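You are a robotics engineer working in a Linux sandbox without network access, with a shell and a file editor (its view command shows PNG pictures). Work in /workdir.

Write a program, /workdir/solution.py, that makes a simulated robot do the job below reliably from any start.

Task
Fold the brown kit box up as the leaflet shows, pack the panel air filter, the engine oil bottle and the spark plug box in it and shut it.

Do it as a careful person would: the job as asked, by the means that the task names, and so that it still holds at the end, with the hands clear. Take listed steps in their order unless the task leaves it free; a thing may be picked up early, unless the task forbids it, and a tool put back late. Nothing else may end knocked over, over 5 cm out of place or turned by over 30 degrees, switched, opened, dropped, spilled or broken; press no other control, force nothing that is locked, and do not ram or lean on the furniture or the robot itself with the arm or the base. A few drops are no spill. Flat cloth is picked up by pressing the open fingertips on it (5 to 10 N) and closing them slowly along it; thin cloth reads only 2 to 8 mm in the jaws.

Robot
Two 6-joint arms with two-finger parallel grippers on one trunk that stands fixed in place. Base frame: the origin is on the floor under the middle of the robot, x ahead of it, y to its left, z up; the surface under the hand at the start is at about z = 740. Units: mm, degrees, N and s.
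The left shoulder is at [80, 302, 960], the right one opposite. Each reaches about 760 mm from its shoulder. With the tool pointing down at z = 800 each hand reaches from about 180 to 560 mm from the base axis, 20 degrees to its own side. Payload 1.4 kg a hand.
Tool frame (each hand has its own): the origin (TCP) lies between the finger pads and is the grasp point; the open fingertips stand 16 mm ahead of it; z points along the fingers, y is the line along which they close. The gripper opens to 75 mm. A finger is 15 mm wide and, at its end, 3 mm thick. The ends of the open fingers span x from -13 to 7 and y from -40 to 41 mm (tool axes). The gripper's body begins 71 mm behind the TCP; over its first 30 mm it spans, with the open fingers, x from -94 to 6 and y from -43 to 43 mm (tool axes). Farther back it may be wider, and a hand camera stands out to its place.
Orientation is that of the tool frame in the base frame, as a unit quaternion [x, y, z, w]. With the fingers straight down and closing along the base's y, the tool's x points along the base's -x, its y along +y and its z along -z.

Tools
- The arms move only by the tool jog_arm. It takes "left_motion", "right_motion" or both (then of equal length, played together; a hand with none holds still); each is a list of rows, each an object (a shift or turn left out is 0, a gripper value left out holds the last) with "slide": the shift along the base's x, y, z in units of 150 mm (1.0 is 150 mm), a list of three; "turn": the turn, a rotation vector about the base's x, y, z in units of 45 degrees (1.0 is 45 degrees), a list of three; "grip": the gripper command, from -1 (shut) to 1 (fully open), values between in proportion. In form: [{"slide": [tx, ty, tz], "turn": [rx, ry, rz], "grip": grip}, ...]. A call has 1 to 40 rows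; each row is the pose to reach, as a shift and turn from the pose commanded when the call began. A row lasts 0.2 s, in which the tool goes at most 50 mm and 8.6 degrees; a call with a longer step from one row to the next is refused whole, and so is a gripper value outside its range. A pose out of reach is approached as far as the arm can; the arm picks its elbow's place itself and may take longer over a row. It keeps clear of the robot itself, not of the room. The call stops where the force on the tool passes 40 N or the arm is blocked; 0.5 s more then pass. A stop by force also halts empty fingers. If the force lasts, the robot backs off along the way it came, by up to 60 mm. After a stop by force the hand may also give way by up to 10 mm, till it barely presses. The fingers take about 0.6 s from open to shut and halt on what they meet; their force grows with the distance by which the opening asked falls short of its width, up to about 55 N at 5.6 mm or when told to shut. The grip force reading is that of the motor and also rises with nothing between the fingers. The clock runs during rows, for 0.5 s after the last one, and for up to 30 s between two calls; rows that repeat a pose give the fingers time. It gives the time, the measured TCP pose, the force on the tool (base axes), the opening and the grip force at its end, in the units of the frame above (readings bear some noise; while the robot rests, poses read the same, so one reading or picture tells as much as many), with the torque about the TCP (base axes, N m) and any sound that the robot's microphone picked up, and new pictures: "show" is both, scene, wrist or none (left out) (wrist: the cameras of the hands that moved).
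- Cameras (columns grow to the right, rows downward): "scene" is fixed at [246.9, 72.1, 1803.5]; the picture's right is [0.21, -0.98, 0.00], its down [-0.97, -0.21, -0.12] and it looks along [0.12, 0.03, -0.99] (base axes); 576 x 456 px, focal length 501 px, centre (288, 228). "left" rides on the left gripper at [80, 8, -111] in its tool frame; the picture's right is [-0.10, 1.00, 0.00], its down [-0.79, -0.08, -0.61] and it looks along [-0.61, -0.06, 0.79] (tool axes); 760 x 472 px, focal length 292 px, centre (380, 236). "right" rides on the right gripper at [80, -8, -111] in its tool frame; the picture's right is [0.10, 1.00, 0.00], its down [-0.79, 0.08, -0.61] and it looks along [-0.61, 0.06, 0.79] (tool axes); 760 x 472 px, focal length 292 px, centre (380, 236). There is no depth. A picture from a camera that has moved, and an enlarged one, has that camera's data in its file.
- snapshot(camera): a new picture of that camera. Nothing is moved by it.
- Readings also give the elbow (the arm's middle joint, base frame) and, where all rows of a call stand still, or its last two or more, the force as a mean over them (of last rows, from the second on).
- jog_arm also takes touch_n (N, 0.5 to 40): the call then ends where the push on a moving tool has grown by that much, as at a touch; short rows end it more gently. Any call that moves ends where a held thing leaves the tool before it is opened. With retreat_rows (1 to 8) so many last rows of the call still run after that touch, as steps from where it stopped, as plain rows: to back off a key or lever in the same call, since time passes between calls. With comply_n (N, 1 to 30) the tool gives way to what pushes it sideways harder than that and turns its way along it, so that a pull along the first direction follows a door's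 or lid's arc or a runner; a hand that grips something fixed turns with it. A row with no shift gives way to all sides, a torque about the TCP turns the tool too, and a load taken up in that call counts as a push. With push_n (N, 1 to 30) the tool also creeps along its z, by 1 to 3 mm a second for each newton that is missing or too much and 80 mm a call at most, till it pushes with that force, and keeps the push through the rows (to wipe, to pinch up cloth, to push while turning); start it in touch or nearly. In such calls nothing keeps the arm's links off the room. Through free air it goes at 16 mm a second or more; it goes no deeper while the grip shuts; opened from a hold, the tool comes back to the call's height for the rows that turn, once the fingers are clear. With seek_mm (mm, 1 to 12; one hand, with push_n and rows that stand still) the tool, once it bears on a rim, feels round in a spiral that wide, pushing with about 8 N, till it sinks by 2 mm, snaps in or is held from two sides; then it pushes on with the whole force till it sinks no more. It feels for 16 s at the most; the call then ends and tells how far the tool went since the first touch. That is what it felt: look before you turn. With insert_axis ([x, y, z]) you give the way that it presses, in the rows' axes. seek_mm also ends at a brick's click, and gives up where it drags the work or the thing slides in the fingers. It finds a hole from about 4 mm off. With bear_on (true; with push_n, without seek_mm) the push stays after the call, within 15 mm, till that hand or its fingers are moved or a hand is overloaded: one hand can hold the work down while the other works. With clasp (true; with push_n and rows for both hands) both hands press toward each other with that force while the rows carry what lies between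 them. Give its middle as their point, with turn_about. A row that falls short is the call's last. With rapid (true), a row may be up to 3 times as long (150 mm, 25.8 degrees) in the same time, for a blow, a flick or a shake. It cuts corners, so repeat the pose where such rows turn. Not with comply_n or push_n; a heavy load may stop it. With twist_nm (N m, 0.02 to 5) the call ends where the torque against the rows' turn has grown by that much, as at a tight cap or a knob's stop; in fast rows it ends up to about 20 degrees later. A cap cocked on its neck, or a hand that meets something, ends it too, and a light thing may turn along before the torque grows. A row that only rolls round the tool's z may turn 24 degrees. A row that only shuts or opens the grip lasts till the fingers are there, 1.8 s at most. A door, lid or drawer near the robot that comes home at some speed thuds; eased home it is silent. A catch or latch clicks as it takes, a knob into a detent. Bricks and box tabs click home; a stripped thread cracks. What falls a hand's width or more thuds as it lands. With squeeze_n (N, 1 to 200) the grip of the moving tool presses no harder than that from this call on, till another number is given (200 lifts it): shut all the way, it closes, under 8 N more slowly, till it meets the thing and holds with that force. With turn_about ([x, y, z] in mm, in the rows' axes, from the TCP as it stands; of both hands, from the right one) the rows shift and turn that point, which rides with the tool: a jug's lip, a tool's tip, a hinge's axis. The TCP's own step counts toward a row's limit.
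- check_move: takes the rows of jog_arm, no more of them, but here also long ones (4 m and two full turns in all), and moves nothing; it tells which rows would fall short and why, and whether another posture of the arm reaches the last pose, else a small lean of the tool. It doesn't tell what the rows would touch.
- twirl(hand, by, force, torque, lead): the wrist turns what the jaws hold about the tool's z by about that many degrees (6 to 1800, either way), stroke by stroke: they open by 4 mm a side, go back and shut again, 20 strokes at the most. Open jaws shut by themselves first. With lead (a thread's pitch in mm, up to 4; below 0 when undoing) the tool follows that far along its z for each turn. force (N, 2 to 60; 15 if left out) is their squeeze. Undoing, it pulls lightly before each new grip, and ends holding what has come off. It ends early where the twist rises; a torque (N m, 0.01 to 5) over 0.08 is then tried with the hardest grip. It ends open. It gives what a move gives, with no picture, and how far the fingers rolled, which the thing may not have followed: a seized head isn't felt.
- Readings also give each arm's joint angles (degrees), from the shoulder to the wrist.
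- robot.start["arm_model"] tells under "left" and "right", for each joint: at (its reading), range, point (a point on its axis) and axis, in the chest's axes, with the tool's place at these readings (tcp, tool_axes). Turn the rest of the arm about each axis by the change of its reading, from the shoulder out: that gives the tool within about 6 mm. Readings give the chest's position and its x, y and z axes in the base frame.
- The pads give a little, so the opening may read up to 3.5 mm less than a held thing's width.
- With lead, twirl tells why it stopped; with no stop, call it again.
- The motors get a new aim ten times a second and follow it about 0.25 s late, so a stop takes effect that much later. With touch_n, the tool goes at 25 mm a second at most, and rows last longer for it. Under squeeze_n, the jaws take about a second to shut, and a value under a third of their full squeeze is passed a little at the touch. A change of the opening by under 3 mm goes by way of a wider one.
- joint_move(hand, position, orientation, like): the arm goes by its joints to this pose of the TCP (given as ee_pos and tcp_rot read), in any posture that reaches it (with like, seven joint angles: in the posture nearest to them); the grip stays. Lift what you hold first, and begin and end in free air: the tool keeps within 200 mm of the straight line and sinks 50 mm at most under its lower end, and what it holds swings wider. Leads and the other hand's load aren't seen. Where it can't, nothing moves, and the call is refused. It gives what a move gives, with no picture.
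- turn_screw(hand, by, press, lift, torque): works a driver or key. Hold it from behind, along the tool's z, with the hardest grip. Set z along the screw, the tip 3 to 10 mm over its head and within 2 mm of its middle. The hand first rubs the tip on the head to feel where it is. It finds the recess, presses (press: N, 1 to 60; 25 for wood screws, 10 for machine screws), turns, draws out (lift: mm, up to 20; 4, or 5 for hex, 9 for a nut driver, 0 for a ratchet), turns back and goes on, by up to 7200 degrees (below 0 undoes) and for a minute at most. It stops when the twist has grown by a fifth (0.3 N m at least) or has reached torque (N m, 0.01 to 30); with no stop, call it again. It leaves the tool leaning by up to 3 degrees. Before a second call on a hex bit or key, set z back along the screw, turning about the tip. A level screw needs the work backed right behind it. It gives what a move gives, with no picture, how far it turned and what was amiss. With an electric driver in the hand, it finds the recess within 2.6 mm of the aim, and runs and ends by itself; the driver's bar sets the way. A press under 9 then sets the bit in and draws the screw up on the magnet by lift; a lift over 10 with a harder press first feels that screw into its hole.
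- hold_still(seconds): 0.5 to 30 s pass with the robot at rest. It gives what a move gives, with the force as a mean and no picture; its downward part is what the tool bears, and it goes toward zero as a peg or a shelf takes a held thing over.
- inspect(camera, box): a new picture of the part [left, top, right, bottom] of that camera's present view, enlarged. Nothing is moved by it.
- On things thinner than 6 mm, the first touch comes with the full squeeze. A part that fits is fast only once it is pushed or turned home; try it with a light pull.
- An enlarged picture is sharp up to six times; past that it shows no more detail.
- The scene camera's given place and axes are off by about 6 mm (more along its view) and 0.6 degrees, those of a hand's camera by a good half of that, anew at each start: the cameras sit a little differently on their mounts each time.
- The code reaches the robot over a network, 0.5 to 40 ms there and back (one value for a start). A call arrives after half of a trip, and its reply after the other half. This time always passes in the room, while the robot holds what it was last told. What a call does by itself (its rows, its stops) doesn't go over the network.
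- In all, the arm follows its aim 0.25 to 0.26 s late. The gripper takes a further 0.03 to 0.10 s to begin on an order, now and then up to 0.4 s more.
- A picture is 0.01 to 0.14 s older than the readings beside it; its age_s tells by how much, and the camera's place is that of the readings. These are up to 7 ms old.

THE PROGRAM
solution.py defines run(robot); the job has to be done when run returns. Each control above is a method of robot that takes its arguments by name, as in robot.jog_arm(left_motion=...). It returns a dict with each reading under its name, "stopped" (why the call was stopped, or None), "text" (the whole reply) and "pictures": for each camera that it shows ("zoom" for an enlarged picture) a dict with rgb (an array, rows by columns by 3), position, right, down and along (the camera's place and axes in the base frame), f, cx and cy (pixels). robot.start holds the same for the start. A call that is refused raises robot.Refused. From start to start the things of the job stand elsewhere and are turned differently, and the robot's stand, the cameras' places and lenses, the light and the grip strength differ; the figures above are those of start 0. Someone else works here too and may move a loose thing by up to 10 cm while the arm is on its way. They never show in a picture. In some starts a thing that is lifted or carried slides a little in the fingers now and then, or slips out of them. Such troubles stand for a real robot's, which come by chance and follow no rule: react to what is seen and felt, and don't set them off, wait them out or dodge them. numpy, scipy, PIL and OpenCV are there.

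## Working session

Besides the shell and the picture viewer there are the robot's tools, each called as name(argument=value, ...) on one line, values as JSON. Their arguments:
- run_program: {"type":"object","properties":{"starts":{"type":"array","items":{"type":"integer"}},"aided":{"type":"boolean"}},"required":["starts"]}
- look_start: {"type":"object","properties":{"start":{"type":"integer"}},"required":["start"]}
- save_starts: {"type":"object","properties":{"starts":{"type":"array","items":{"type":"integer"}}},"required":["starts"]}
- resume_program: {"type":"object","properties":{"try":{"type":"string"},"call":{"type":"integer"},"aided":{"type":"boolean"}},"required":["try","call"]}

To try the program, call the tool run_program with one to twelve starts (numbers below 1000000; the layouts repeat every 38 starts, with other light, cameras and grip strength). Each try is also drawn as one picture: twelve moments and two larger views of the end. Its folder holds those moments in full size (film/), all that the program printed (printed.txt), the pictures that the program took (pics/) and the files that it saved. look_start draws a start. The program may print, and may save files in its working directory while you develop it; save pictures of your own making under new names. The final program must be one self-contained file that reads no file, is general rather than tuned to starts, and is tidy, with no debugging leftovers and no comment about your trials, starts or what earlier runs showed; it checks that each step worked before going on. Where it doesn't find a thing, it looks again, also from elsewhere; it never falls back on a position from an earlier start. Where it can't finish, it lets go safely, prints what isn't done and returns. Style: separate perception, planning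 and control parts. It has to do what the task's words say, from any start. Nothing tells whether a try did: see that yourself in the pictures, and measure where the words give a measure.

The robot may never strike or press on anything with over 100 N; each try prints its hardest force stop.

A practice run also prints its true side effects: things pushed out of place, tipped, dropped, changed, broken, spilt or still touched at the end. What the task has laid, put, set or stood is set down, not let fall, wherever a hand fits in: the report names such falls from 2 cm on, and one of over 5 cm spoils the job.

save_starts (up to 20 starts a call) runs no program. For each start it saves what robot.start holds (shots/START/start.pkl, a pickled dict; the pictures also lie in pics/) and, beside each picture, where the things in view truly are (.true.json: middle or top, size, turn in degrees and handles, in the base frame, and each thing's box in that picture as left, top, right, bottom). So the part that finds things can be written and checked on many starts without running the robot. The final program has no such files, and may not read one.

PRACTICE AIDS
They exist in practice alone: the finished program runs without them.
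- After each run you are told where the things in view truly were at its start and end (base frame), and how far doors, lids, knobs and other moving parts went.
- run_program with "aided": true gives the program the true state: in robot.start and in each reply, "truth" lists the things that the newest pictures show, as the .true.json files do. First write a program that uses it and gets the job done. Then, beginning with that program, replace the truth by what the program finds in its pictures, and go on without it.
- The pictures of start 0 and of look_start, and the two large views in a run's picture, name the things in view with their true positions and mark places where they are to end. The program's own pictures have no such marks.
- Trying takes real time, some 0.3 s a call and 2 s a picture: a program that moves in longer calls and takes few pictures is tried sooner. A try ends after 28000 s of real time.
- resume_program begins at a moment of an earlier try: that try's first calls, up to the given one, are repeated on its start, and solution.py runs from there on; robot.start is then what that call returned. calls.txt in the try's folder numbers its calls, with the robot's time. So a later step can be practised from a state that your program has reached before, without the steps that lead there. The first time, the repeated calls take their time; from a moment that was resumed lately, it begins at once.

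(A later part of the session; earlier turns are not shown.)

```bash
cd /workdir; cat src/c_box.py src/d_see.py
```

```text
# ======================================================================================================
# Models: the box and the parts
# ======================================================================================================
# The box's frame lies in the middle of its floor, x toward its right wall and y toward the lid.

CARD = 2.8
WALL, LID, TUCK = 58.0, 114.5, 52.3
WALL_UP, EAR_IN = 58, 80  # the least angles of a wall that is up and of an ear that is in


class Panel(NamedTuple):
    parent: str
    crease: tuple
    axis: np.ndarray
    outline: np.ndarray


def mirrored(half):
    return np.array(half + [(-x, y) for x, y in half[::-1]], float)


def build_panels():
    notched = [(4, -107), (9.7, -112.3), (11.2, -117.4), (90, -117.4), (90, -59)]
    rounded = [(77.8, 231.5), (77.8, 262), (75.8, 270), (70.3, 278), (63.7, 282.2), (56, 283.8)]
    panels = {"floor": Panel("", (0, 0, 0), EX, mirrored([(93.2, -59), (93.2, 59)])),
              "front": Panel("floor", (0, -59, 0), -EX, mirrored(notched)),
              "back": Panel("floor", (0, 59, 0), EX, mirrored([(90, 59), (90, 117)])),
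              "lid": Panel("back", (0, 117, 0), EX, mirrored([(82, 117), (82, 231.5)])),
              "tuck": Panel("lid", (0, 231.5, 0), EX, mirrored(rounded))}
    ear = [(90, 62.7), (141.4, 62.7), (145.3, 66.4), (145.3, 99.4), (120, 113.4), (90, 115.3)]
    wing = [(82, 120.3), (91, 121.8), (98.5, 125.4), (107, 132.4), (115.6, 142.3), (123.2, 154), (131.3, 168.5),
            (131.3, 208.4), (82, 226)]
    for side, s in (("left ", -1), ("right ", 1)):
        for name, parent, x, outline in (
                ("front ear", "front", 90, [(x, -y) for x, y in ear[::-1]]),
                ("back ear", "back", 90, ear),
                ("wing", "lid", 82, wing),
                ("outer", "floor", 93.2, [(93.2, -60.7), (151.2, -60.7), (151.2, 60.7), (93.2, 60.7)]),
                ("rim", side + "outer", 151.2, [(151.2, -56.6), (158, -56.6), (158, 56.6), (151.2, 56.6)]),
                ("inner", side + "rim", 158, [(158, -56.6), (214.9, -53.4), (214.9, 53.4), (158, 56.6)])):
            panels[side + name] = Panel(parent, (s * x, 0, 0), -s * EY, (np.array(outline, float) * [s, 1])[::s])
    return panels


def build_outline():
    """The cut edge of the flat blank."""
    flank = [(90.5, -117.4), (91.5, -115.3), (120, -113.4), (145.3, -99.4), (145.3, -66.4), (141.4, -62.7),
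             (100, -62.7), (100, -60.7), (152.6, -60.7), (152.6, -56.6), (214.9, -53.4), (214.9, -43),
             (218, -40.5), (218, -22), (214.9, -19)]
    return mirrored([(4, -107), (9.7, -112.3), (11.2, -117.4)] + flank + [(x, -y) for x, y in flank[::-1]]
                    + [(83, 117.6)] + PANELS["right wing"].outline.tolist() + [(82.9, 232.3)]
                    + PANELS["tuck"].outline[:6].tolist())


PANELS = build_panels()
OUTLINE = build_outline()


def panel_poses(box, folds):
    """The pose of each panel, given the angle of each crease; a panel keeps its coordinates of the flat blank."""
    poses = {}
    for name, panel in PANELS.items():
        poses[name] = poses.get(panel.parent, box) @ hinge(panel.crease, panel.axis, folds.get(name, 0))
    return poses


def panel_corners(box, folds):
    return [apply(T, at_height(PANELS[name].outline)) for name, T in panel_poses(box, folds).items()]


def gape_of(folds):
    """The angle by which the lid stands open."""
    return 181 - folds["back"] - folds["lid"]


def side_stands(folds, side):
    return folds[side + " outer"] > 80


def square_side(side):
    return {f"{side} {name}": 90 for name in ("front ear", "back ear", "outer", "rim", "inner")}


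class Part(NamedTuple):
    """A thing to pack: its coloured body, the length of its cap, and its place to the left in the box."""
    name: str
    size: tuple
    rounding: float
    cap: float
    slot: float


PARTS = (Part("panel air filter", (72, 48, 20), 6, 0, 44),
         Part("engine oil bottle", (70, 44, 24), 10, 18, -46),
         Part("spark plug box", (85, 24, 24), 3, 0, -2))


# ======================================================================================================
# Perception: pictures, the flat blank, the parts and the table
# ======================================================================================================

# Ranges of log(red / green), of log(blue / green) and of their sum, counted from the table's own colour.
TINTS = {"table": ((-0.25, 0.25), (-0.16, 0.2), (-9, 9)),
         "card": ((0.42, 0.95), (-0.7, -0.13), (0.08, 9)),
         "white": ((0.25, 0.65), (-0.12, 0.2), (-9, 9)),
         "panel air filter": ((1.0, 9), (-1.2, 0), (0.4, 9)),
         "engine oil bottle": ((-9, 0.05), (-1.2, -0.19), (-9, 9)),
         "spark plug box": ((0.3, 1.1), (-9, -0.4), (-9, 0))}
CELL = 4.0
GRID = np.dstack(np.meshgrid(np.arange(-150, 1100, CELL), np.arange(-800, 800, CELL)))


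class Picture:
    """A picture with its camera's pose. Taking colours relative to the table removes the camera's colour cast."""

    def __init__(self, data, camera):
        self.camera, self.f, self.centre = camera, data["f"], np.array([data["cx"], data["cy"]]) - 0.5
        self.light = np.log(cv2.GaussianBlur(data["rgb"].astype("f4"), (0, 0), 0.7) + 4)
        chroma = self.light[..., ::2] - self.light[..., 1:2]
        teal = (chroma[..., 0] < -0.15) & (abs(chroma[..., 1]) < 0.3) & (self.light[..., 1] > 4.2)
        chroma -= np.median(chroma[teal], axis=0) if teal.mean() > 0.02 else np.float32([-0.42, -0.03])
        self.tint = np.dstack([chroma, chroma.sum(2)])
        self.masks = {}

    def mask(self, name):
        if name not in self.masks:
            low, high = np.transpose(TINTS[name])
            self.masks[name] = ((cv2.inRange(self.tint, low, high) > 0) & (self.light.max(2) > 3.7)).astype("f4")
        return self.masks[name]

    def project(self, points):
        seen = apply(inv(self.camera), points)
        return seen[..., :2] / np.maximum(seen[..., 2:], 1) * self.f + self.centre

    def on_plane(self, pixels, z):
        rays = at_height((pixels - self.centre) / self.f, 1) @ self.camera[:3, :3].T
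        return self.camera[:3, 3] + rays * (z - self.camera[2, 3]) / np.minimum(rays[..., 2:], -1e-3)

    def scale(self, points):
        """Pixels per mm at these points."""
        return self.f / np.maximum(apply(inv(self.camera), points)[..., 2], 30)

    def from_above(self, name):
        return sample(self.mask(name), self.project(at_height(GRID, TABLE + CARD)))


def sample(image, pixels):
    return cv2.remap(image, pixels.clip(-9, 9999).astype("f4"), None, cv2.INTER_LINEAR)


def camera_pose(data):
    u, _, vt = np.linalg.svd(np.c_[data["right"], data["down"], data["along"]])
    return pose(u @ vt, data["position"])


def edge_samples(polygon, step):
    """Evenly spaced points on a polygon's edges, with the outward normals."""
    points, normals = [], []
    for a, b in zip(polygon, np.roll(polygon, -1, 0)):
        count = int(np.linalg.norm(b - a) / step + 0.25)
        points += [a + (k + 0.5) / count * (b - a) for k in range(count)]
        normals += [unit((b - a)[::-1] * [1, -1])] * count
    return np.array(points), np.array(normals)


def search_blank(picture, yaws):
    """The rough pose of the flat blank: its outline is matched with the table as seen from above."""
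    seen = 1.3 * picture.from_above("card") - 0.7 * picture.from_above("table") - 0.3
    half, found = int(320 / CELL), []
    for yaw in yaws:
        shape = np.zeros((2 * half + 1, 2 * half + 1), "f4")
        cv2.fillPoly(shape, [np.int32(16 * (OUTLINE @ rot(EZ, yaw)[:2, :2].T / CELL + half))], 1, shift=4)
        template = 2 * shape - cv2.dilate(shape, np.ones((11, 11), "u1"))
        _, score, _, (column, row) = cv2.minMaxLoc(cv2.matchTemplate(seen, template, cv2.TM_CCORR))
        found.append((score, *GRID[row + half, column + half], yaw))
    return planar(*max(found)[1:], TABLE + CARD / 2)


def match_outline(picture, blank, reach):
    """Points of the blank's cut edge, the pixels within reach where card meets table, and weighted normals."""
    points, normals = edge_samples(OUTLINE, 6)
    points, normals = apply(blank, at_height(points, CARD / 2)), at_height(normals) @ blank[:3, :3].T
    pixels = picture.project(points)
    across = unit(picture.project(points + np.cross(EZ, normals)) - pixels)[:, ::-1] * [-1, 1]
    steps = np.arange(-reach - 5, reach + 5.1, 0.5)
    lines = pixels[:, None] + steps[:, None] * across[:, None]
    drop = -np.gradient(np.exp(sample(picture.light, lines)[..., 0]), axis=1)
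    card, table = (sample(picture.mask(name), lines) > 0.7 for name in ("card", "table"))
    score = drop * (np.roll(card, 6, 1) & np.roll(table, -9, 1) & (abs(steps) <= reach)) / (1 + (steps / reach) ** 2)
    rows, best = np.arange(len(points)), score.argmax(1).clip(1, len(steps) - 2)
    before, peak, after = (drop[rows, best + k] for k in (-1, 0, 1))
    offsets = steps[best] + 0.5 * np.clip((before - after) / (2 * (before - 2 * peak + after) - 1e-6), -1, 1)
    eye = picture.camera[:3, 3] - points
    cut_face = ((eye * normals).sum(1) / eye[:, 2]).clip(0, 3) * CARD * picture.scale(points)
    good = score[rows, best] > 2
    return points[good], (pixels + offsets[:, None] * across)[good], (across / (1 + cut_face[:, None]))[good]


def fit_blank(picture, blank, reaches):
    """Refines the blank's place on the table; None where too little of its edge is seen."""
    for reach in reaches:
        points, pixels, normals = match_outline(picture, blank, reach)
        if len(points) < 60:
            return None
        points = apply(inv(blank), points)
        fit = least_squares(lambda x: ((picture.project(apply(blank @ planar(*x), points)) - pixels) * normals).sum(1),
                            np.zeros(3), loss="cauchy", f_scale=reach / 6)
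        blank = blank @ planar(*fit.x)
    return blank


def fit_camera(picture, blank, reaches, spread=(100, 100, 100, 20, 20, 20)):
    """The pose of the camera that sees the blank as the picture shows it; None where the outline doesn't fit."""
    guess, x = picture.camera, np.zeros(6)

    def misfit(x):
        picture.camera = guess @ small_pose(x)
        return np.r_[((picture.project(points) - pixels) * normals).sum(1), x / spread * reach / 8]

    for reach in reaches:
        points, pixels, normals = match_outline(picture, blank, reach)
        if len(points) < 50:
            return None
        x = least_squares(misfit, x, loss="cauchy", f_scale=reach / 8, x_scale=spread).x
    return picture.camera if np.median(abs(misfit(x))) < 0.6 else None


def fit_part(picture, pixels, size, rounding, level):
    """Lays a rounded block on a level so that its outline fits these pixels. Gives the misfit and its pose."""
    directions = np.array([(cos(a), sin(a)) for a in range(0, 360, 15)]).T
    corners = list(itertools.product((-1, 1), repeat=3)) * (np.divide(size, 2) - rounding) + size[2] / 2 * EZ
    extent = (pixels @ directions).max(0) + 0.5
    centre, sides, yaw = cv2.minAreaRect(picture.on_plane(pixels, level + size[2] / 2)[:, :2].astype("f4"))
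    scale = picture.scale([*centre, level])

    def misfit(x):
        placed = apply(planar(*x, level), corners)
        outline = picture.project(placed) @ directions + rounding * picture.scale(placed)[:, None]
        return (outline.max(0) - extent) / scale

    fits = [least_squares(misfit, [*centre, yaw + turn], method="lm") for turn in (0, 90)]
    best = min(fits, key=lambda fit: fit.cost)
    return np.sqrt(np.mean(best.fun**2)), planar(*best.x, level)


class Sighting(NamedTuple):
    """A part as it lies: the pose of the middle of its underside, x along its length, and its size."""
    misfit: float
    pose: np.ndarray
    size: np.ndarray

    def corners(self, margin=0.0):
        square = np.array([(-1, -1), (1, -1), (1, 1), (-1, 1)])
        return apply(self.pose, at_height(square * (self.size[:2] / 2 + margin)))


def find_part(picture, part, level=TABLE):
    """The best sighting of a part that lies flat or on its edge, or None."""
    mask = cv2.morphologyEx(picture.mask(part.name), cv2.MORPH_OPEN, np.ones((2, 2), "u1")) * picture.mask(part.name)
    _, labels, stats, _ = cv2.connectedComponentsWithStats(cv2.dilate(mask.astype("u1"), np.ones((7, 7), "u1")))
    length, width, height = part.size
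    found = []
    for label in 1 + np.argsort(-stats[1:, cv2.CC_STAT_AREA])[:4]:
        pixels = cv2.convexHull(cv2.findNonZero(mask * (labels == label))).reshape(-1, 2)
        for size, doubt in (((length, width, height), 0), ((length, height, width), 1.5)):
            misfit, T = fit_part(picture, pixels, size, part.rounding, level)
            ends = [[(s * (length / 2 + x), 0, 0.7 * size[2]) for x in range(6, 18)] for s in (1, -1)]
            white = sample(picture.mask("white"), picture.project(apply(T, ends))).mean(1)
            T = T @ planar(np.sign(white[0] - white[1]) * part.cap / 2, 0, 0)
            if misfit < 4.5 and np.hypot(*T[:2, 3]) < 950:
                found.append(Sighting(misfit + doubt, T, np.add(size, [part.cap, 0, 0])))
    return min(found, key=lambda sighting: sighting.misfit, default=None)


def lies_in_box(picture, part, box):
    """Whether a good share of a part is seen through the open top of the box."""
    mouth = apply(box, at_height(np.dstack(np.meshgrid(np.arange(-82.0, 83), np.arange(-56.0, 57))), WALL))
    return sample(picture.mask(part.name), picture.project(mouth)).sum() > 0.15 * part.size[0] * part.size[1]


def footprint(points, margin=0.0):
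    """The cells of the table's grid that lie within a margin of the convex hull of some points."""
    cells = np.zeros(GRID.shape[:2], "u1")
    cv2.fillPoly(cells, [cv2.convexHull(np.int32((np.asarray(points)[:, :2] - GRID[0, 0]) / CELL + 0.5))], 1)
    return distance_from(cells) <= margin


def distance_from(cells):
    return CELL * cv2.distanceTransform(np.uint8(cells == 0), cv2.DIST_L2, 5)


def on_grid(values, points):
    return sample(values, (np.atleast_2d(points)[None, :, :2] - GRID[0, 0]) / CELL)[0]


def map_table(pictures, things):
    """The cells where the table is bare, or would be without the given things (each an array of points)."""
    bare = np.uint8(sum(picture.from_above("table") > 0.5 for picture in pictures) > 0)
    _, labels, stats, _ = cv2.connectedComponentsWithStats(cv2.medianBlur(bare, 5))
    bare = (labels > 0) & (stats[labels, cv2.CC_STAT_AREA] > 0.1 * stats[1:, cv2.CC_STAT_AREA].max())
    covered = np.any([footprint(points, 25) for points in things], axis=0)
    return cv2.medianBlur(np.uint8(footprint(GRID[bare]) & (bare | covered)), 7) > 0
```

```bash
cd /workdir; cat src/e_fit.py src/f_plan.py
```

```text
# ======================================================================================================
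# Perception: the box at any stage of folding
# ======================================================================================================
# A state of the box is an array: x, y and yaw of its floor, then the angle of each crease.

CREASES = list(PANELS)[1:]
EDGE_STEP, RASTER_MIDDLE = 7, 300


def raster_of_panels():
    """The number of the panel at each square millimetre of the flat blank, or -1."""
    raster = np.full((2 * RASTER_MIDDLE,) * 2, -1, "i4")
    for number, panel in enumerate(PANELS.values()):
        cv2.fillPoly(raster, [np.int32(panel.outline + RASTER_MIDDLE + 0.5)], number)
    return raster


def panel_at(points, raster=raster_of_panels()):
    cells = np.int32((points[..., :2] + RASTER_MIDDLE + 0.5).clip(0, 2 * RASTER_MIDDLE - 1))
    return raster[cells[..., 1], cells[..., 0]]


def sample_panel_edges():
    """Points on all panels' edges, their outward normals, their panels, and the panels beyond them."""
    samples = [edge_samples(panel.outline, EDGE_STEP) for panel in PANELS.values()]
    points, normals = (at_height(np.concatenate(column)) for column in zip(*samples))
    owners = np.repeat(range(len(samples)), [len(each[0]) for each in samples])
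    return points, normals, owners, panel_at(points + 3.2 * normals)


EDGE_POINTS, EDGE_NORMALS, EDGE_OWNERS, EDGE_NEIGHBOURS = sample_panel_edges()


def unpack(state):
    return planar(*state[:3], TABLE + CARD / 2), dict(zip(CREASES, state[3:]))


def loose_creases(state):
    """The creases that aren't held by a standing side wall."""
    folds = unpack(state)[1]
    return [name for name in CREASES if not any(side_stands(folds, side) and name in square_side(side) for side in HANDS)]


def stacked_poses(state):
    return np.array(list(panel_poses(*unpack(state)).values()))


def place_on_panels(poses, owners, points):
    return np.einsum("nij,nj->ni", poses[owners, :3, :3], points) + poses[owners, :3, 3]


class BoxView:
    """A picture, made ready for comparing states of the box with it."""
    SHRINK = 3

    def __init__(self, picture, table, box):
        self.picture, self.cell_area = picture, (self.SHRINK / picture.scale(box[:3, 3])) ** 2
        rows, columns = picture.light.shape[:2]
        ground = picture.on_plane(np.dstack(np.meshgrid(range(columns), range(rows))), TABLE)
        over_table = sample(np.float32(distance_from(~table) > 12), (ground[..., :2] - GRID[0, 0]) / CELL)
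        cardlike = over_table * (0.3 + 0.7 * picture.mask("card")) - 1.3 * picture.mask("table")
        self.cardlike = np.ascontiguousarray(cv2.blur(cardlike, (self.SHRINK,) * 2)[::self.SHRINK, ::self.SHRINK])

    def cover(self, corners):
        """The area of card less that of bare table which the panels cover, in square millimetres."""
        shape = np.zeros_like(self.cardlike)
        pixels = np.int32(self.picture.project(np.concatenate(corners)) * 16 / self.SHRINK)
        for outline in np.split(pixels, np.cumsum([len(each) for each in corners[:-1]])):
            cv2.fillPoly(shape, [outline], 1, shift=4)
        return np.vdot(shape, self.cardlike) * self.cell_area

    def visible_edges(self, poses):
        """The edge points in view, leaving out flat creases: their numbers, and their places on the faces that show."""
        into = np.linalg.inv(poses)
        eyes = into[:, :3] @ self.picture.camera[:, 3]
        points = EDGE_POINTS + CARD / 2 * np.sign(eyes[EDGE_OWNERS, 2:]) * EZ
        rays = (place_on_panels(poses, EDGE_OWNERS, points) - self.picture.camera[:3, 3]) @ poses[:, :3, :3]
        shares = -eyes[:, 2:] / (rays[..., 2] + 1e-9)
        hit = panel_at(eyes[:, None] + shares[..., None] * rays) == np.arange(len(poses))[:, None]
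        hidden = (hit & (0 < shares) & (shares < 0.998)).any(0)
        level = (poses[EDGE_OWNERS, :3, 2] * poses[EDGE_NEIGHBOURS, :3, 2]).sum(1) > 0.8
        shown = np.flatnonzero(~hidden & ~(level & (EDGE_NEIGHBOURS >= 0)))
        return shown, points[shown]

    def match(self, poses, reach):
        """For the edge points in view: panel, place on it, the pixel of the best edge nearby, normal and strength."""
        shown, points = self.visible_edges(poses)
        owners = EDGE_OWNERS[shown]
        pixels, onward = (self.picture.project(place_on_panels(poses, owners, each))
                          for each in (points, points + np.cross(EZ, EDGE_NORMALS[shown])))
        along = unit(onward - pixels)
        across, steps = along[:, ::-1] * [-1, 1], np.arange(-reach, reach + 0.1, 0.5)
        lines = pixels[:, None] + steps[:, None] * across[:, None]
        slope = sum(sign * sample(self.picture.light, lines + (sign * across + k * along)[:, None])
                    for sign in (0.7, -0.7) for k in (-2, 0, 2)) / 3
        inside = sample(np.ones(self.picture.light.shape[:2], "f4")[6:, 6:], lines - 3) == 1
        contrast = np.linalg.norm(slope, axis=2) * inside / (1 + (steps / reach) ** 2)
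        best = contrast.argmax(1)
        return owners, points, lines[range(len(best)), best], across, np.tanh((contrast.max(1) / 0.12) ** 2)


def cover(views, state):
    corners = panel_corners(*unpack(state))
    return sum(view.cover(corners) for view in views)


def edge_strengths(views, state):
    poses = stacked_poses(state)
    return np.concatenate([view.match(poses, 3)[-1] for view in views])


def likeness(views, state):
    return cover(views, state) + 8 * EDGE_STEP * (edge_strengths(views, state) - 0.45).sum()


def shift_to_cover(views, state):
    """Slides and turns the box till it covers the card in the pictures best."""
    moves, best = np.eye(3, len(state)) * [[1], [1], [0.5]], cover(views, state)
    for step in (32, 16, 8, 4):
        while True:
            tried = max(((cover(views, each), each) for each in state + step * np.r_[moves, -moves]), key=lambda t: t[0])
            if tried[0] <= best:
                break
            best, state = tried
    return state


def fit_edges(views, state, reaches):
    """Draws the box's edges onto those in the pictures. Each picture may shift a little, the first one least."""
    start = x = np.r_[state, np.zeros(2 * len(views))]
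    play = np.where(np.isin(CREASES, loose_creases(state)), 5, 0.05)
    spread = np.r_[20, 20, 10, play, 0.05, 0.05, np.full(2 * len(views) - 2, 0.5)]

    def misfit(x):
        poses, shifts = stacked_poses(x[:len(state)]), x[len(state):].reshape(-1, 2)
        gaps = [((view.picture.project(place_on_panels(poses, owners, points)) + shift - pixels) * normals).sum(1)
                for view, shift, (owners, points, pixels, normals, _) in zip(views, shifts, matches)]
        gaps = np.concatenate(gaps)
        return np.r_[weights * gaps / np.hypot(1, gaps / (0.3 * reach)), (x - start) / spread]

    for reach in reaches:
        matches = [view.match(stacked_poses(x[:len(state)]), reach) for view in views]
        weights = np.concatenate([match[-1] for match in matches])
        x = least_squares(misfit, x, x_scale=spread, max_nfev=8).x
    return x[:len(state)]


def scan_crease(views, state, name):
    """Tries one crease at all angles; it is changed only where that fits clearly better."""
    at_crease = np.arange(len(state)) == 3 + CREASES.index(name)
    best = max((np.where(at_crease, angle, state) for angle in range(0, 121, 6)), key=lambda each: likeness(views, each))
    return best if likeness(views, best) > likeness(views, state) + 200 else state


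def fit_box(pictures, table, box, folds, expected):
    """The box's pose and folds. The expected folds may have come about wholly, by half or not at all."""
    views, fits = [BoxView(picture, table, box) for picture in pictures], []
    for share in (1, 0.5, 0) if expected else (1,):
        angles = [folds[name] + share * (expected.get(name, folds[name]) - folds[name]) for name in CREASES]
        places = [shift_to_cover(views, np.r_[box[:2, 3], yaw_of(box) + turn, angles]) for turn in (0, 45, -45, 90, -90)]
        state = max(places, key=lambda each: cover(views, each) - 30 * abs(each[2] - yaw_of(box)))
        state = fit_edges(views, state, (14, 8, 5))
        for name in filter(loose_creases(state).__contains__, expected):
            state = scan_crease(views, state, name)
        fits.append(fit_edges(views, state, (8, 5, 4)))
    return unpack(max(fits, key=lambda state: likeness(views, state)))


# ======================================================================================================
# Planning: aims, places to work at, and grasps
# ======================================================================================================

class Aim:
    """A pose of the tool, the force that a point of it is to exert there, and the opening of the fingers."""

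    def __init__(self, T, force=(0, 0, 0), point=TIP, opening=None):
        self.T, self.opening = T, opening
        self.wrench = np.r_[force, np.cross(T[:3, :3] @ np.asarray(point, float), force)]

    def toward(self, end, t):
        opening = self.opening if end.opening is None else self.opening + t * (end.opening - self.opening)
        between = Aim(blend(self.T, end.T, t), opening=float(np.clip(opening, 0, 75)))
        between.wrench = self.wrench + t * (end.wrench - self.wrench)
        return between

    def rows_to(self, end, step):
        (distance, angle), load = apart(self.T, end.T), np.linalg.norm((end.wrench - self.wrench)[:3])
        return int(np.ceil(max((distance + 2 * load) / step, angle / min(7.0, step) + load / 8, 0.1)))


class Side:
    """One hand's view of the box: u away from the robot, v toward that hand's side, z up from the floor's creases."""

    def __init__(self, box, hand):
        yaw = yaw_of(box)
        self.hand, self.sign = hand, SIDE[hand]
        self.axes, self.centre = rot(EZ, yaw - 90 * round(yaw / 90)), box[:3, 3]

    def vector(self, v):
        return self.axes @ np.multiply(v, [1, self.sign, 1])

    def point(self, place):
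        return self.centre + self.vector(place)

    def stance(self, pitch=0, lean=0, turn=0, roll=0, nod=0):
        """Pitch and nod point the fingers away from the robot, lean points them inward, roll is about them."""
        s = -self.sign
        tilt = rot(EY, -nod) @ rot(EX, s * lean) @ rot(EY, -pitch)
        return self.axes @ rot(EZ, s * turn) @ tilt @ rot(EZ, s * roll) @ DOWN

    def tipped(self, T, v, angle):
        """A pose tipped outward about a line along u on the table."""
        return hinge(self.point((0, v, 0)), -self.sign * self.vector(EX), angle) @ T

    def aim(self, place, stance, point=TIP, force=(0, 0, 0), opening=None):
        point = np.multiply(point, [1, self.sign, 1])
        return Aim(tool_at(self.stance(*stance), self.point(place), point), self.vector(force), point, opening)


SIDE_LIMIT = 470  # how far to the side a hand goes of its own choice, since walls may stand beside the table
REST = {hand: Side(pose(), hand).aim((240, 360, 1000), (25, 0, 12)).T for hand in HANDS}


def viewing_pose(model, target, tilt, turn=0, roll=0, distance=300):
    """A pose within reach from which the hand's camera has a target in view beyond the fingertips."""
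    away = np.subtract(target, SHOULDER[model.hand])
    heading = np.degrees(np.arctan2(away[1], away[0]))
    for share, back in itertools.product((1, 0.7, 0.4, 0), range(0, 260, 10)):
        R = rot(EZ, heading + share * turn) @ rot(EY, -tilt) @ rot(EZ, share * (roll - turn)) @ DOWN
        T = tool_at(R, target - back * rot(EZ, heading)[:, 0], (80 - 0.353 * distance, 0, 0.936 * distance - 111))
        T[2, 3] = max(T[2, 3], TABLE + 110)
        if model.reaches(T, 8) and abs(apply(T, HAND_CORNERS)[:, 1]).max() < SIDE_LIMIT:
            return T
    return REST[model.hand]


class Bench(NamedTuple):
    """The two poses of the box: crosswise, with the lid to the right, and facing, with the lid away from the robot."""
    crosswise: np.ndarray
    facing: np.ndarray


def plan_bench(table):
    """Puts the box as near the arms' best distance as it can be with its floor on the table and its flaps free."""
    room = distance_from(~table)

    def cost(x):
        under_floor, beyond = on_grid(room, [(x, 0)]), on_grid(room, [(x + 190, y) for y in (-40, 40)])
        return abs(x - 410) + 3 * max(0, 95 - under_floor.min()) + 6 * max(0, 42 - beyond.min())

    x = min(range(370, 465, 5), key=cost)
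    return Bench(planar(x, 0, 180, TABLE + CARD / 2), planar(max(x - 10, 425), 0, -90, TABLE + CARD / 2))


# Inner corners of the blank's outline, each with the direction that leads out of it.
NOOKS = {"notch": ((0, -112), (0, -1)), "front ear": ((151, -67), (0.7, -0.7)), "back ear": ((151, 67), (0.7, 0.7)),
         "wing": ((108, 124), (0.92, 0.4)), "tuck": ((88, 230), (0.8, 0.6))}
NOOK_PAIRS = (("front ear", "back ear"), ("front ear", "tuck"), ("front ear", "wing"), ("notch", "tuck"),
              ("wing", "wing"), ("tuck", "wing"))


def slide_stations(blank, goal):
    middle = planar(0, 55, 0)
    return [blend(blank @ middle, goal @ middle, t) @ inv(middle) for t in np.linspace(0, 1, 13)]


def nook_poses(blank, nooks, gap, height=0):
    """Poses with each hand's shut fingertips on the table, a gap out of its nook."""
    poses = {}
    for hand, (corner, way_out) in nooks.items():
        place = apply(blank, [*(corner + gap * way_out), height - CARD / 2])
        reach = np.hypot(*(place - SHOULDER[hand])[:2])
        tilt, roll = np.interp(reach, (420, 645), (0, 50)), np.interp(reach, (380, 480), (0, 90))
        poses[hand] = tool_at(rot(EY, -tilt) @ rot(EZ, -roll * SIDE[hand]) @ DOWN, place + 1.5 * sin(tilt) * EZ)
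    return poses


def plan_slide(models, blank, goal, table, pairs):
    """The two nooks by which the fingertips get the blank farthest toward the goal, and its poses on that way."""
    room, best, plan = distance_from(~table), 0, None
    for (first, second), mirror, hands in itertools.product(pairs, (1, -1), (HANDS, HANDS[::-1])):
        nooks = dict(zip(hands, (np.array(NOOKS[first]) * [mirror, 1], np.array(NOOKS[second]) * [-mirror, 1])))
        way, skew = [], 0
        for station in slide_stations(blank, goal):
            poses = nook_poses(station, nooks, 12, 45)
            across = unit(poses["left"][:3, 3] - poses["right"][:3, 3])[1]
            footing = on_grid(room, [apply(T, TIP) for T in poses.values()]).min()
            within_reach = all(models[hand].reaches(T) for hand, T in poses.items())
            if across < 0.55 or footing < 14 or not within_reach or room_between(models, poses) < 55:
                break
            way, skew = way + [station], max(skew, 1 - across)
        score = len(way) - skew - 0.3 * (first == "notch" or second == "wing")
        if len(way) > 1 and score > best:
            best, plan = score, (nooks, way)
    return plan


PACKING_PITCH, HOVER, PART_SQUEEZE = 25, 60, 25


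def hold_on_part(pitch, offset=0):
    """The tool's pose in a part's frame: fingers across its width, their tips just above its underside."""
    return tool_at(rot(EY, -pitch) @ DOWN, [offset, 0, 4.5 + 6 * abs(sin(pitch))])


def can_hold_at(model, T, margin):
    return model.reaches(T, margin) and model.reaches(raised(T, HOVER), margin)


def plan_grasps(models, lying, pitches):
    """Yields each hand that can pick a part up, the part's frame that it takes it in, and its hold on it."""
    hands = HANDS if lying[1, 3] > 0 else HANDS[::-1]
    frames = sorted((lying, lying @ planar(0, 0, 180)), key=lambda T: -T[0, 0])
    for pitch, hand, frame in itertools.product(pitches, hands, frames):
        hold = hold_on_part(pitch, 15 * (pitch < 0))
        if can_hold_at(models[hand], frame @ hold, 5):
            yield hand, frame, hold


def busy_cells(blank, bench):
    """The part of the table that the blank and the hands sweep while the box is folded."""
    x = bench.crosswise[0, 3], bench.facing[0, 3]
    areas = [footprint([(u, v) for u in (x[0] - 140, max(x) + 70) for v in (-470, 400)]),
             footprint([(u, 0) for u in x], 240)]
    areas += [footprint(apply(station, at_height(OUTLINE)), 30) for station in slide_stations(blank, bench.crosswise)]
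    return np.any(areas, axis=0)


def taken_cells(world, part):
    others = [footprint(seen.corners(), 22) for known, seen in world.parts.items() if known != part]
    return np.any([~world.table, busy_cells(world.box, world.bench), *others], axis=0)


def plan_parking(models, sighting, taken):
    """A grasp and a place off the taken cells to lay a part down, from where it can be packed later."""
    room, best, plan = distance_from(taken), -np.inf, None
    for hand, frame, hold in plan_grasps(models, sighting.pose, (PACKING_PITCH, 35, 12, 45, 0, -12)):
        for reach, heading in itertools.product(range(380, 575, 15), range(-20, 60, 4)):
            place = SHOULDER[hand] + reach * rot(EZ, SIDE[hand] * heading)[:, 0]
            spot = planar(place[0], place[1], SIDE[hand] * heading / 2, TABLE)
            score = min(on_grid(room, apply(spot, [(-22, 0, 0), (22, 0, 0)])).min(), 50) - 0.02 * apart(frame, spot)[0]
            by_wall = abs(place[1]) > SIDE_LIMIT and not on_grid(room, place + 90 * SIDE[hand] * EY).all()
            if score > best + 1 and not by_wall and can_hold_at(models[hand], spot @ hold, 8):
                best, plan = score, (hand, frame, hold, spot)
    return plan


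def plan_pull(models, sighting):
    """The hand and the path of its shut fingertips that draw a part nearer from behind, or None."""
    centre = sighting.pose[:3, 3]
    hand = HANDS[int(centre[1] < 0)]
    away = (centre - SHOULDER[hand]) * [1, 1, 0]
    heading = rot(EZ, np.degrees(np.arctan2(away[1], away[0])))
    behind = np.min((sighting.size[:2] / 2 + 4) / (abs(sighting.pose[:2, :2].T @ heading[:2, 0]) + 1e-6))
    stroke = np.clip(np.linalg.norm(away) - 470, 40, 170)
    for pitch in range(25, 61, 5):
        R = heading @ rot(EY, -pitch) @ rot(EZ, -SIDE[hand] * np.interp(pitch, (40, 60), (0, 55))) @ DOWN
        start = behind + 8 + 14 * sin(pitch) / cos(pitch)
        path = [tool_at(R, centre + heading @ [along, 0, z])
                for along, z in ((start - 20, 60), (start, 30), (start, 12), (start - stroke, 12), (start - stroke + 15, 60))]
        if all(models[hand].reaches(T, 3) for T in path):
            return hand, path
    return None


def slot_pose(box, part, size):
    """Where a part is set down in the box. Those at the walls are tipped inward, so the fingers clear the rim."""
    tip = 10 * np.sign(part.slot) * (abs(part.slot) > 20)
    return box @ planar(-part.slot, 2, 90, CARD / 2) @ hinge([0, -np.sign(tip) * size[1] / 2, 0], EX, tip)
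```

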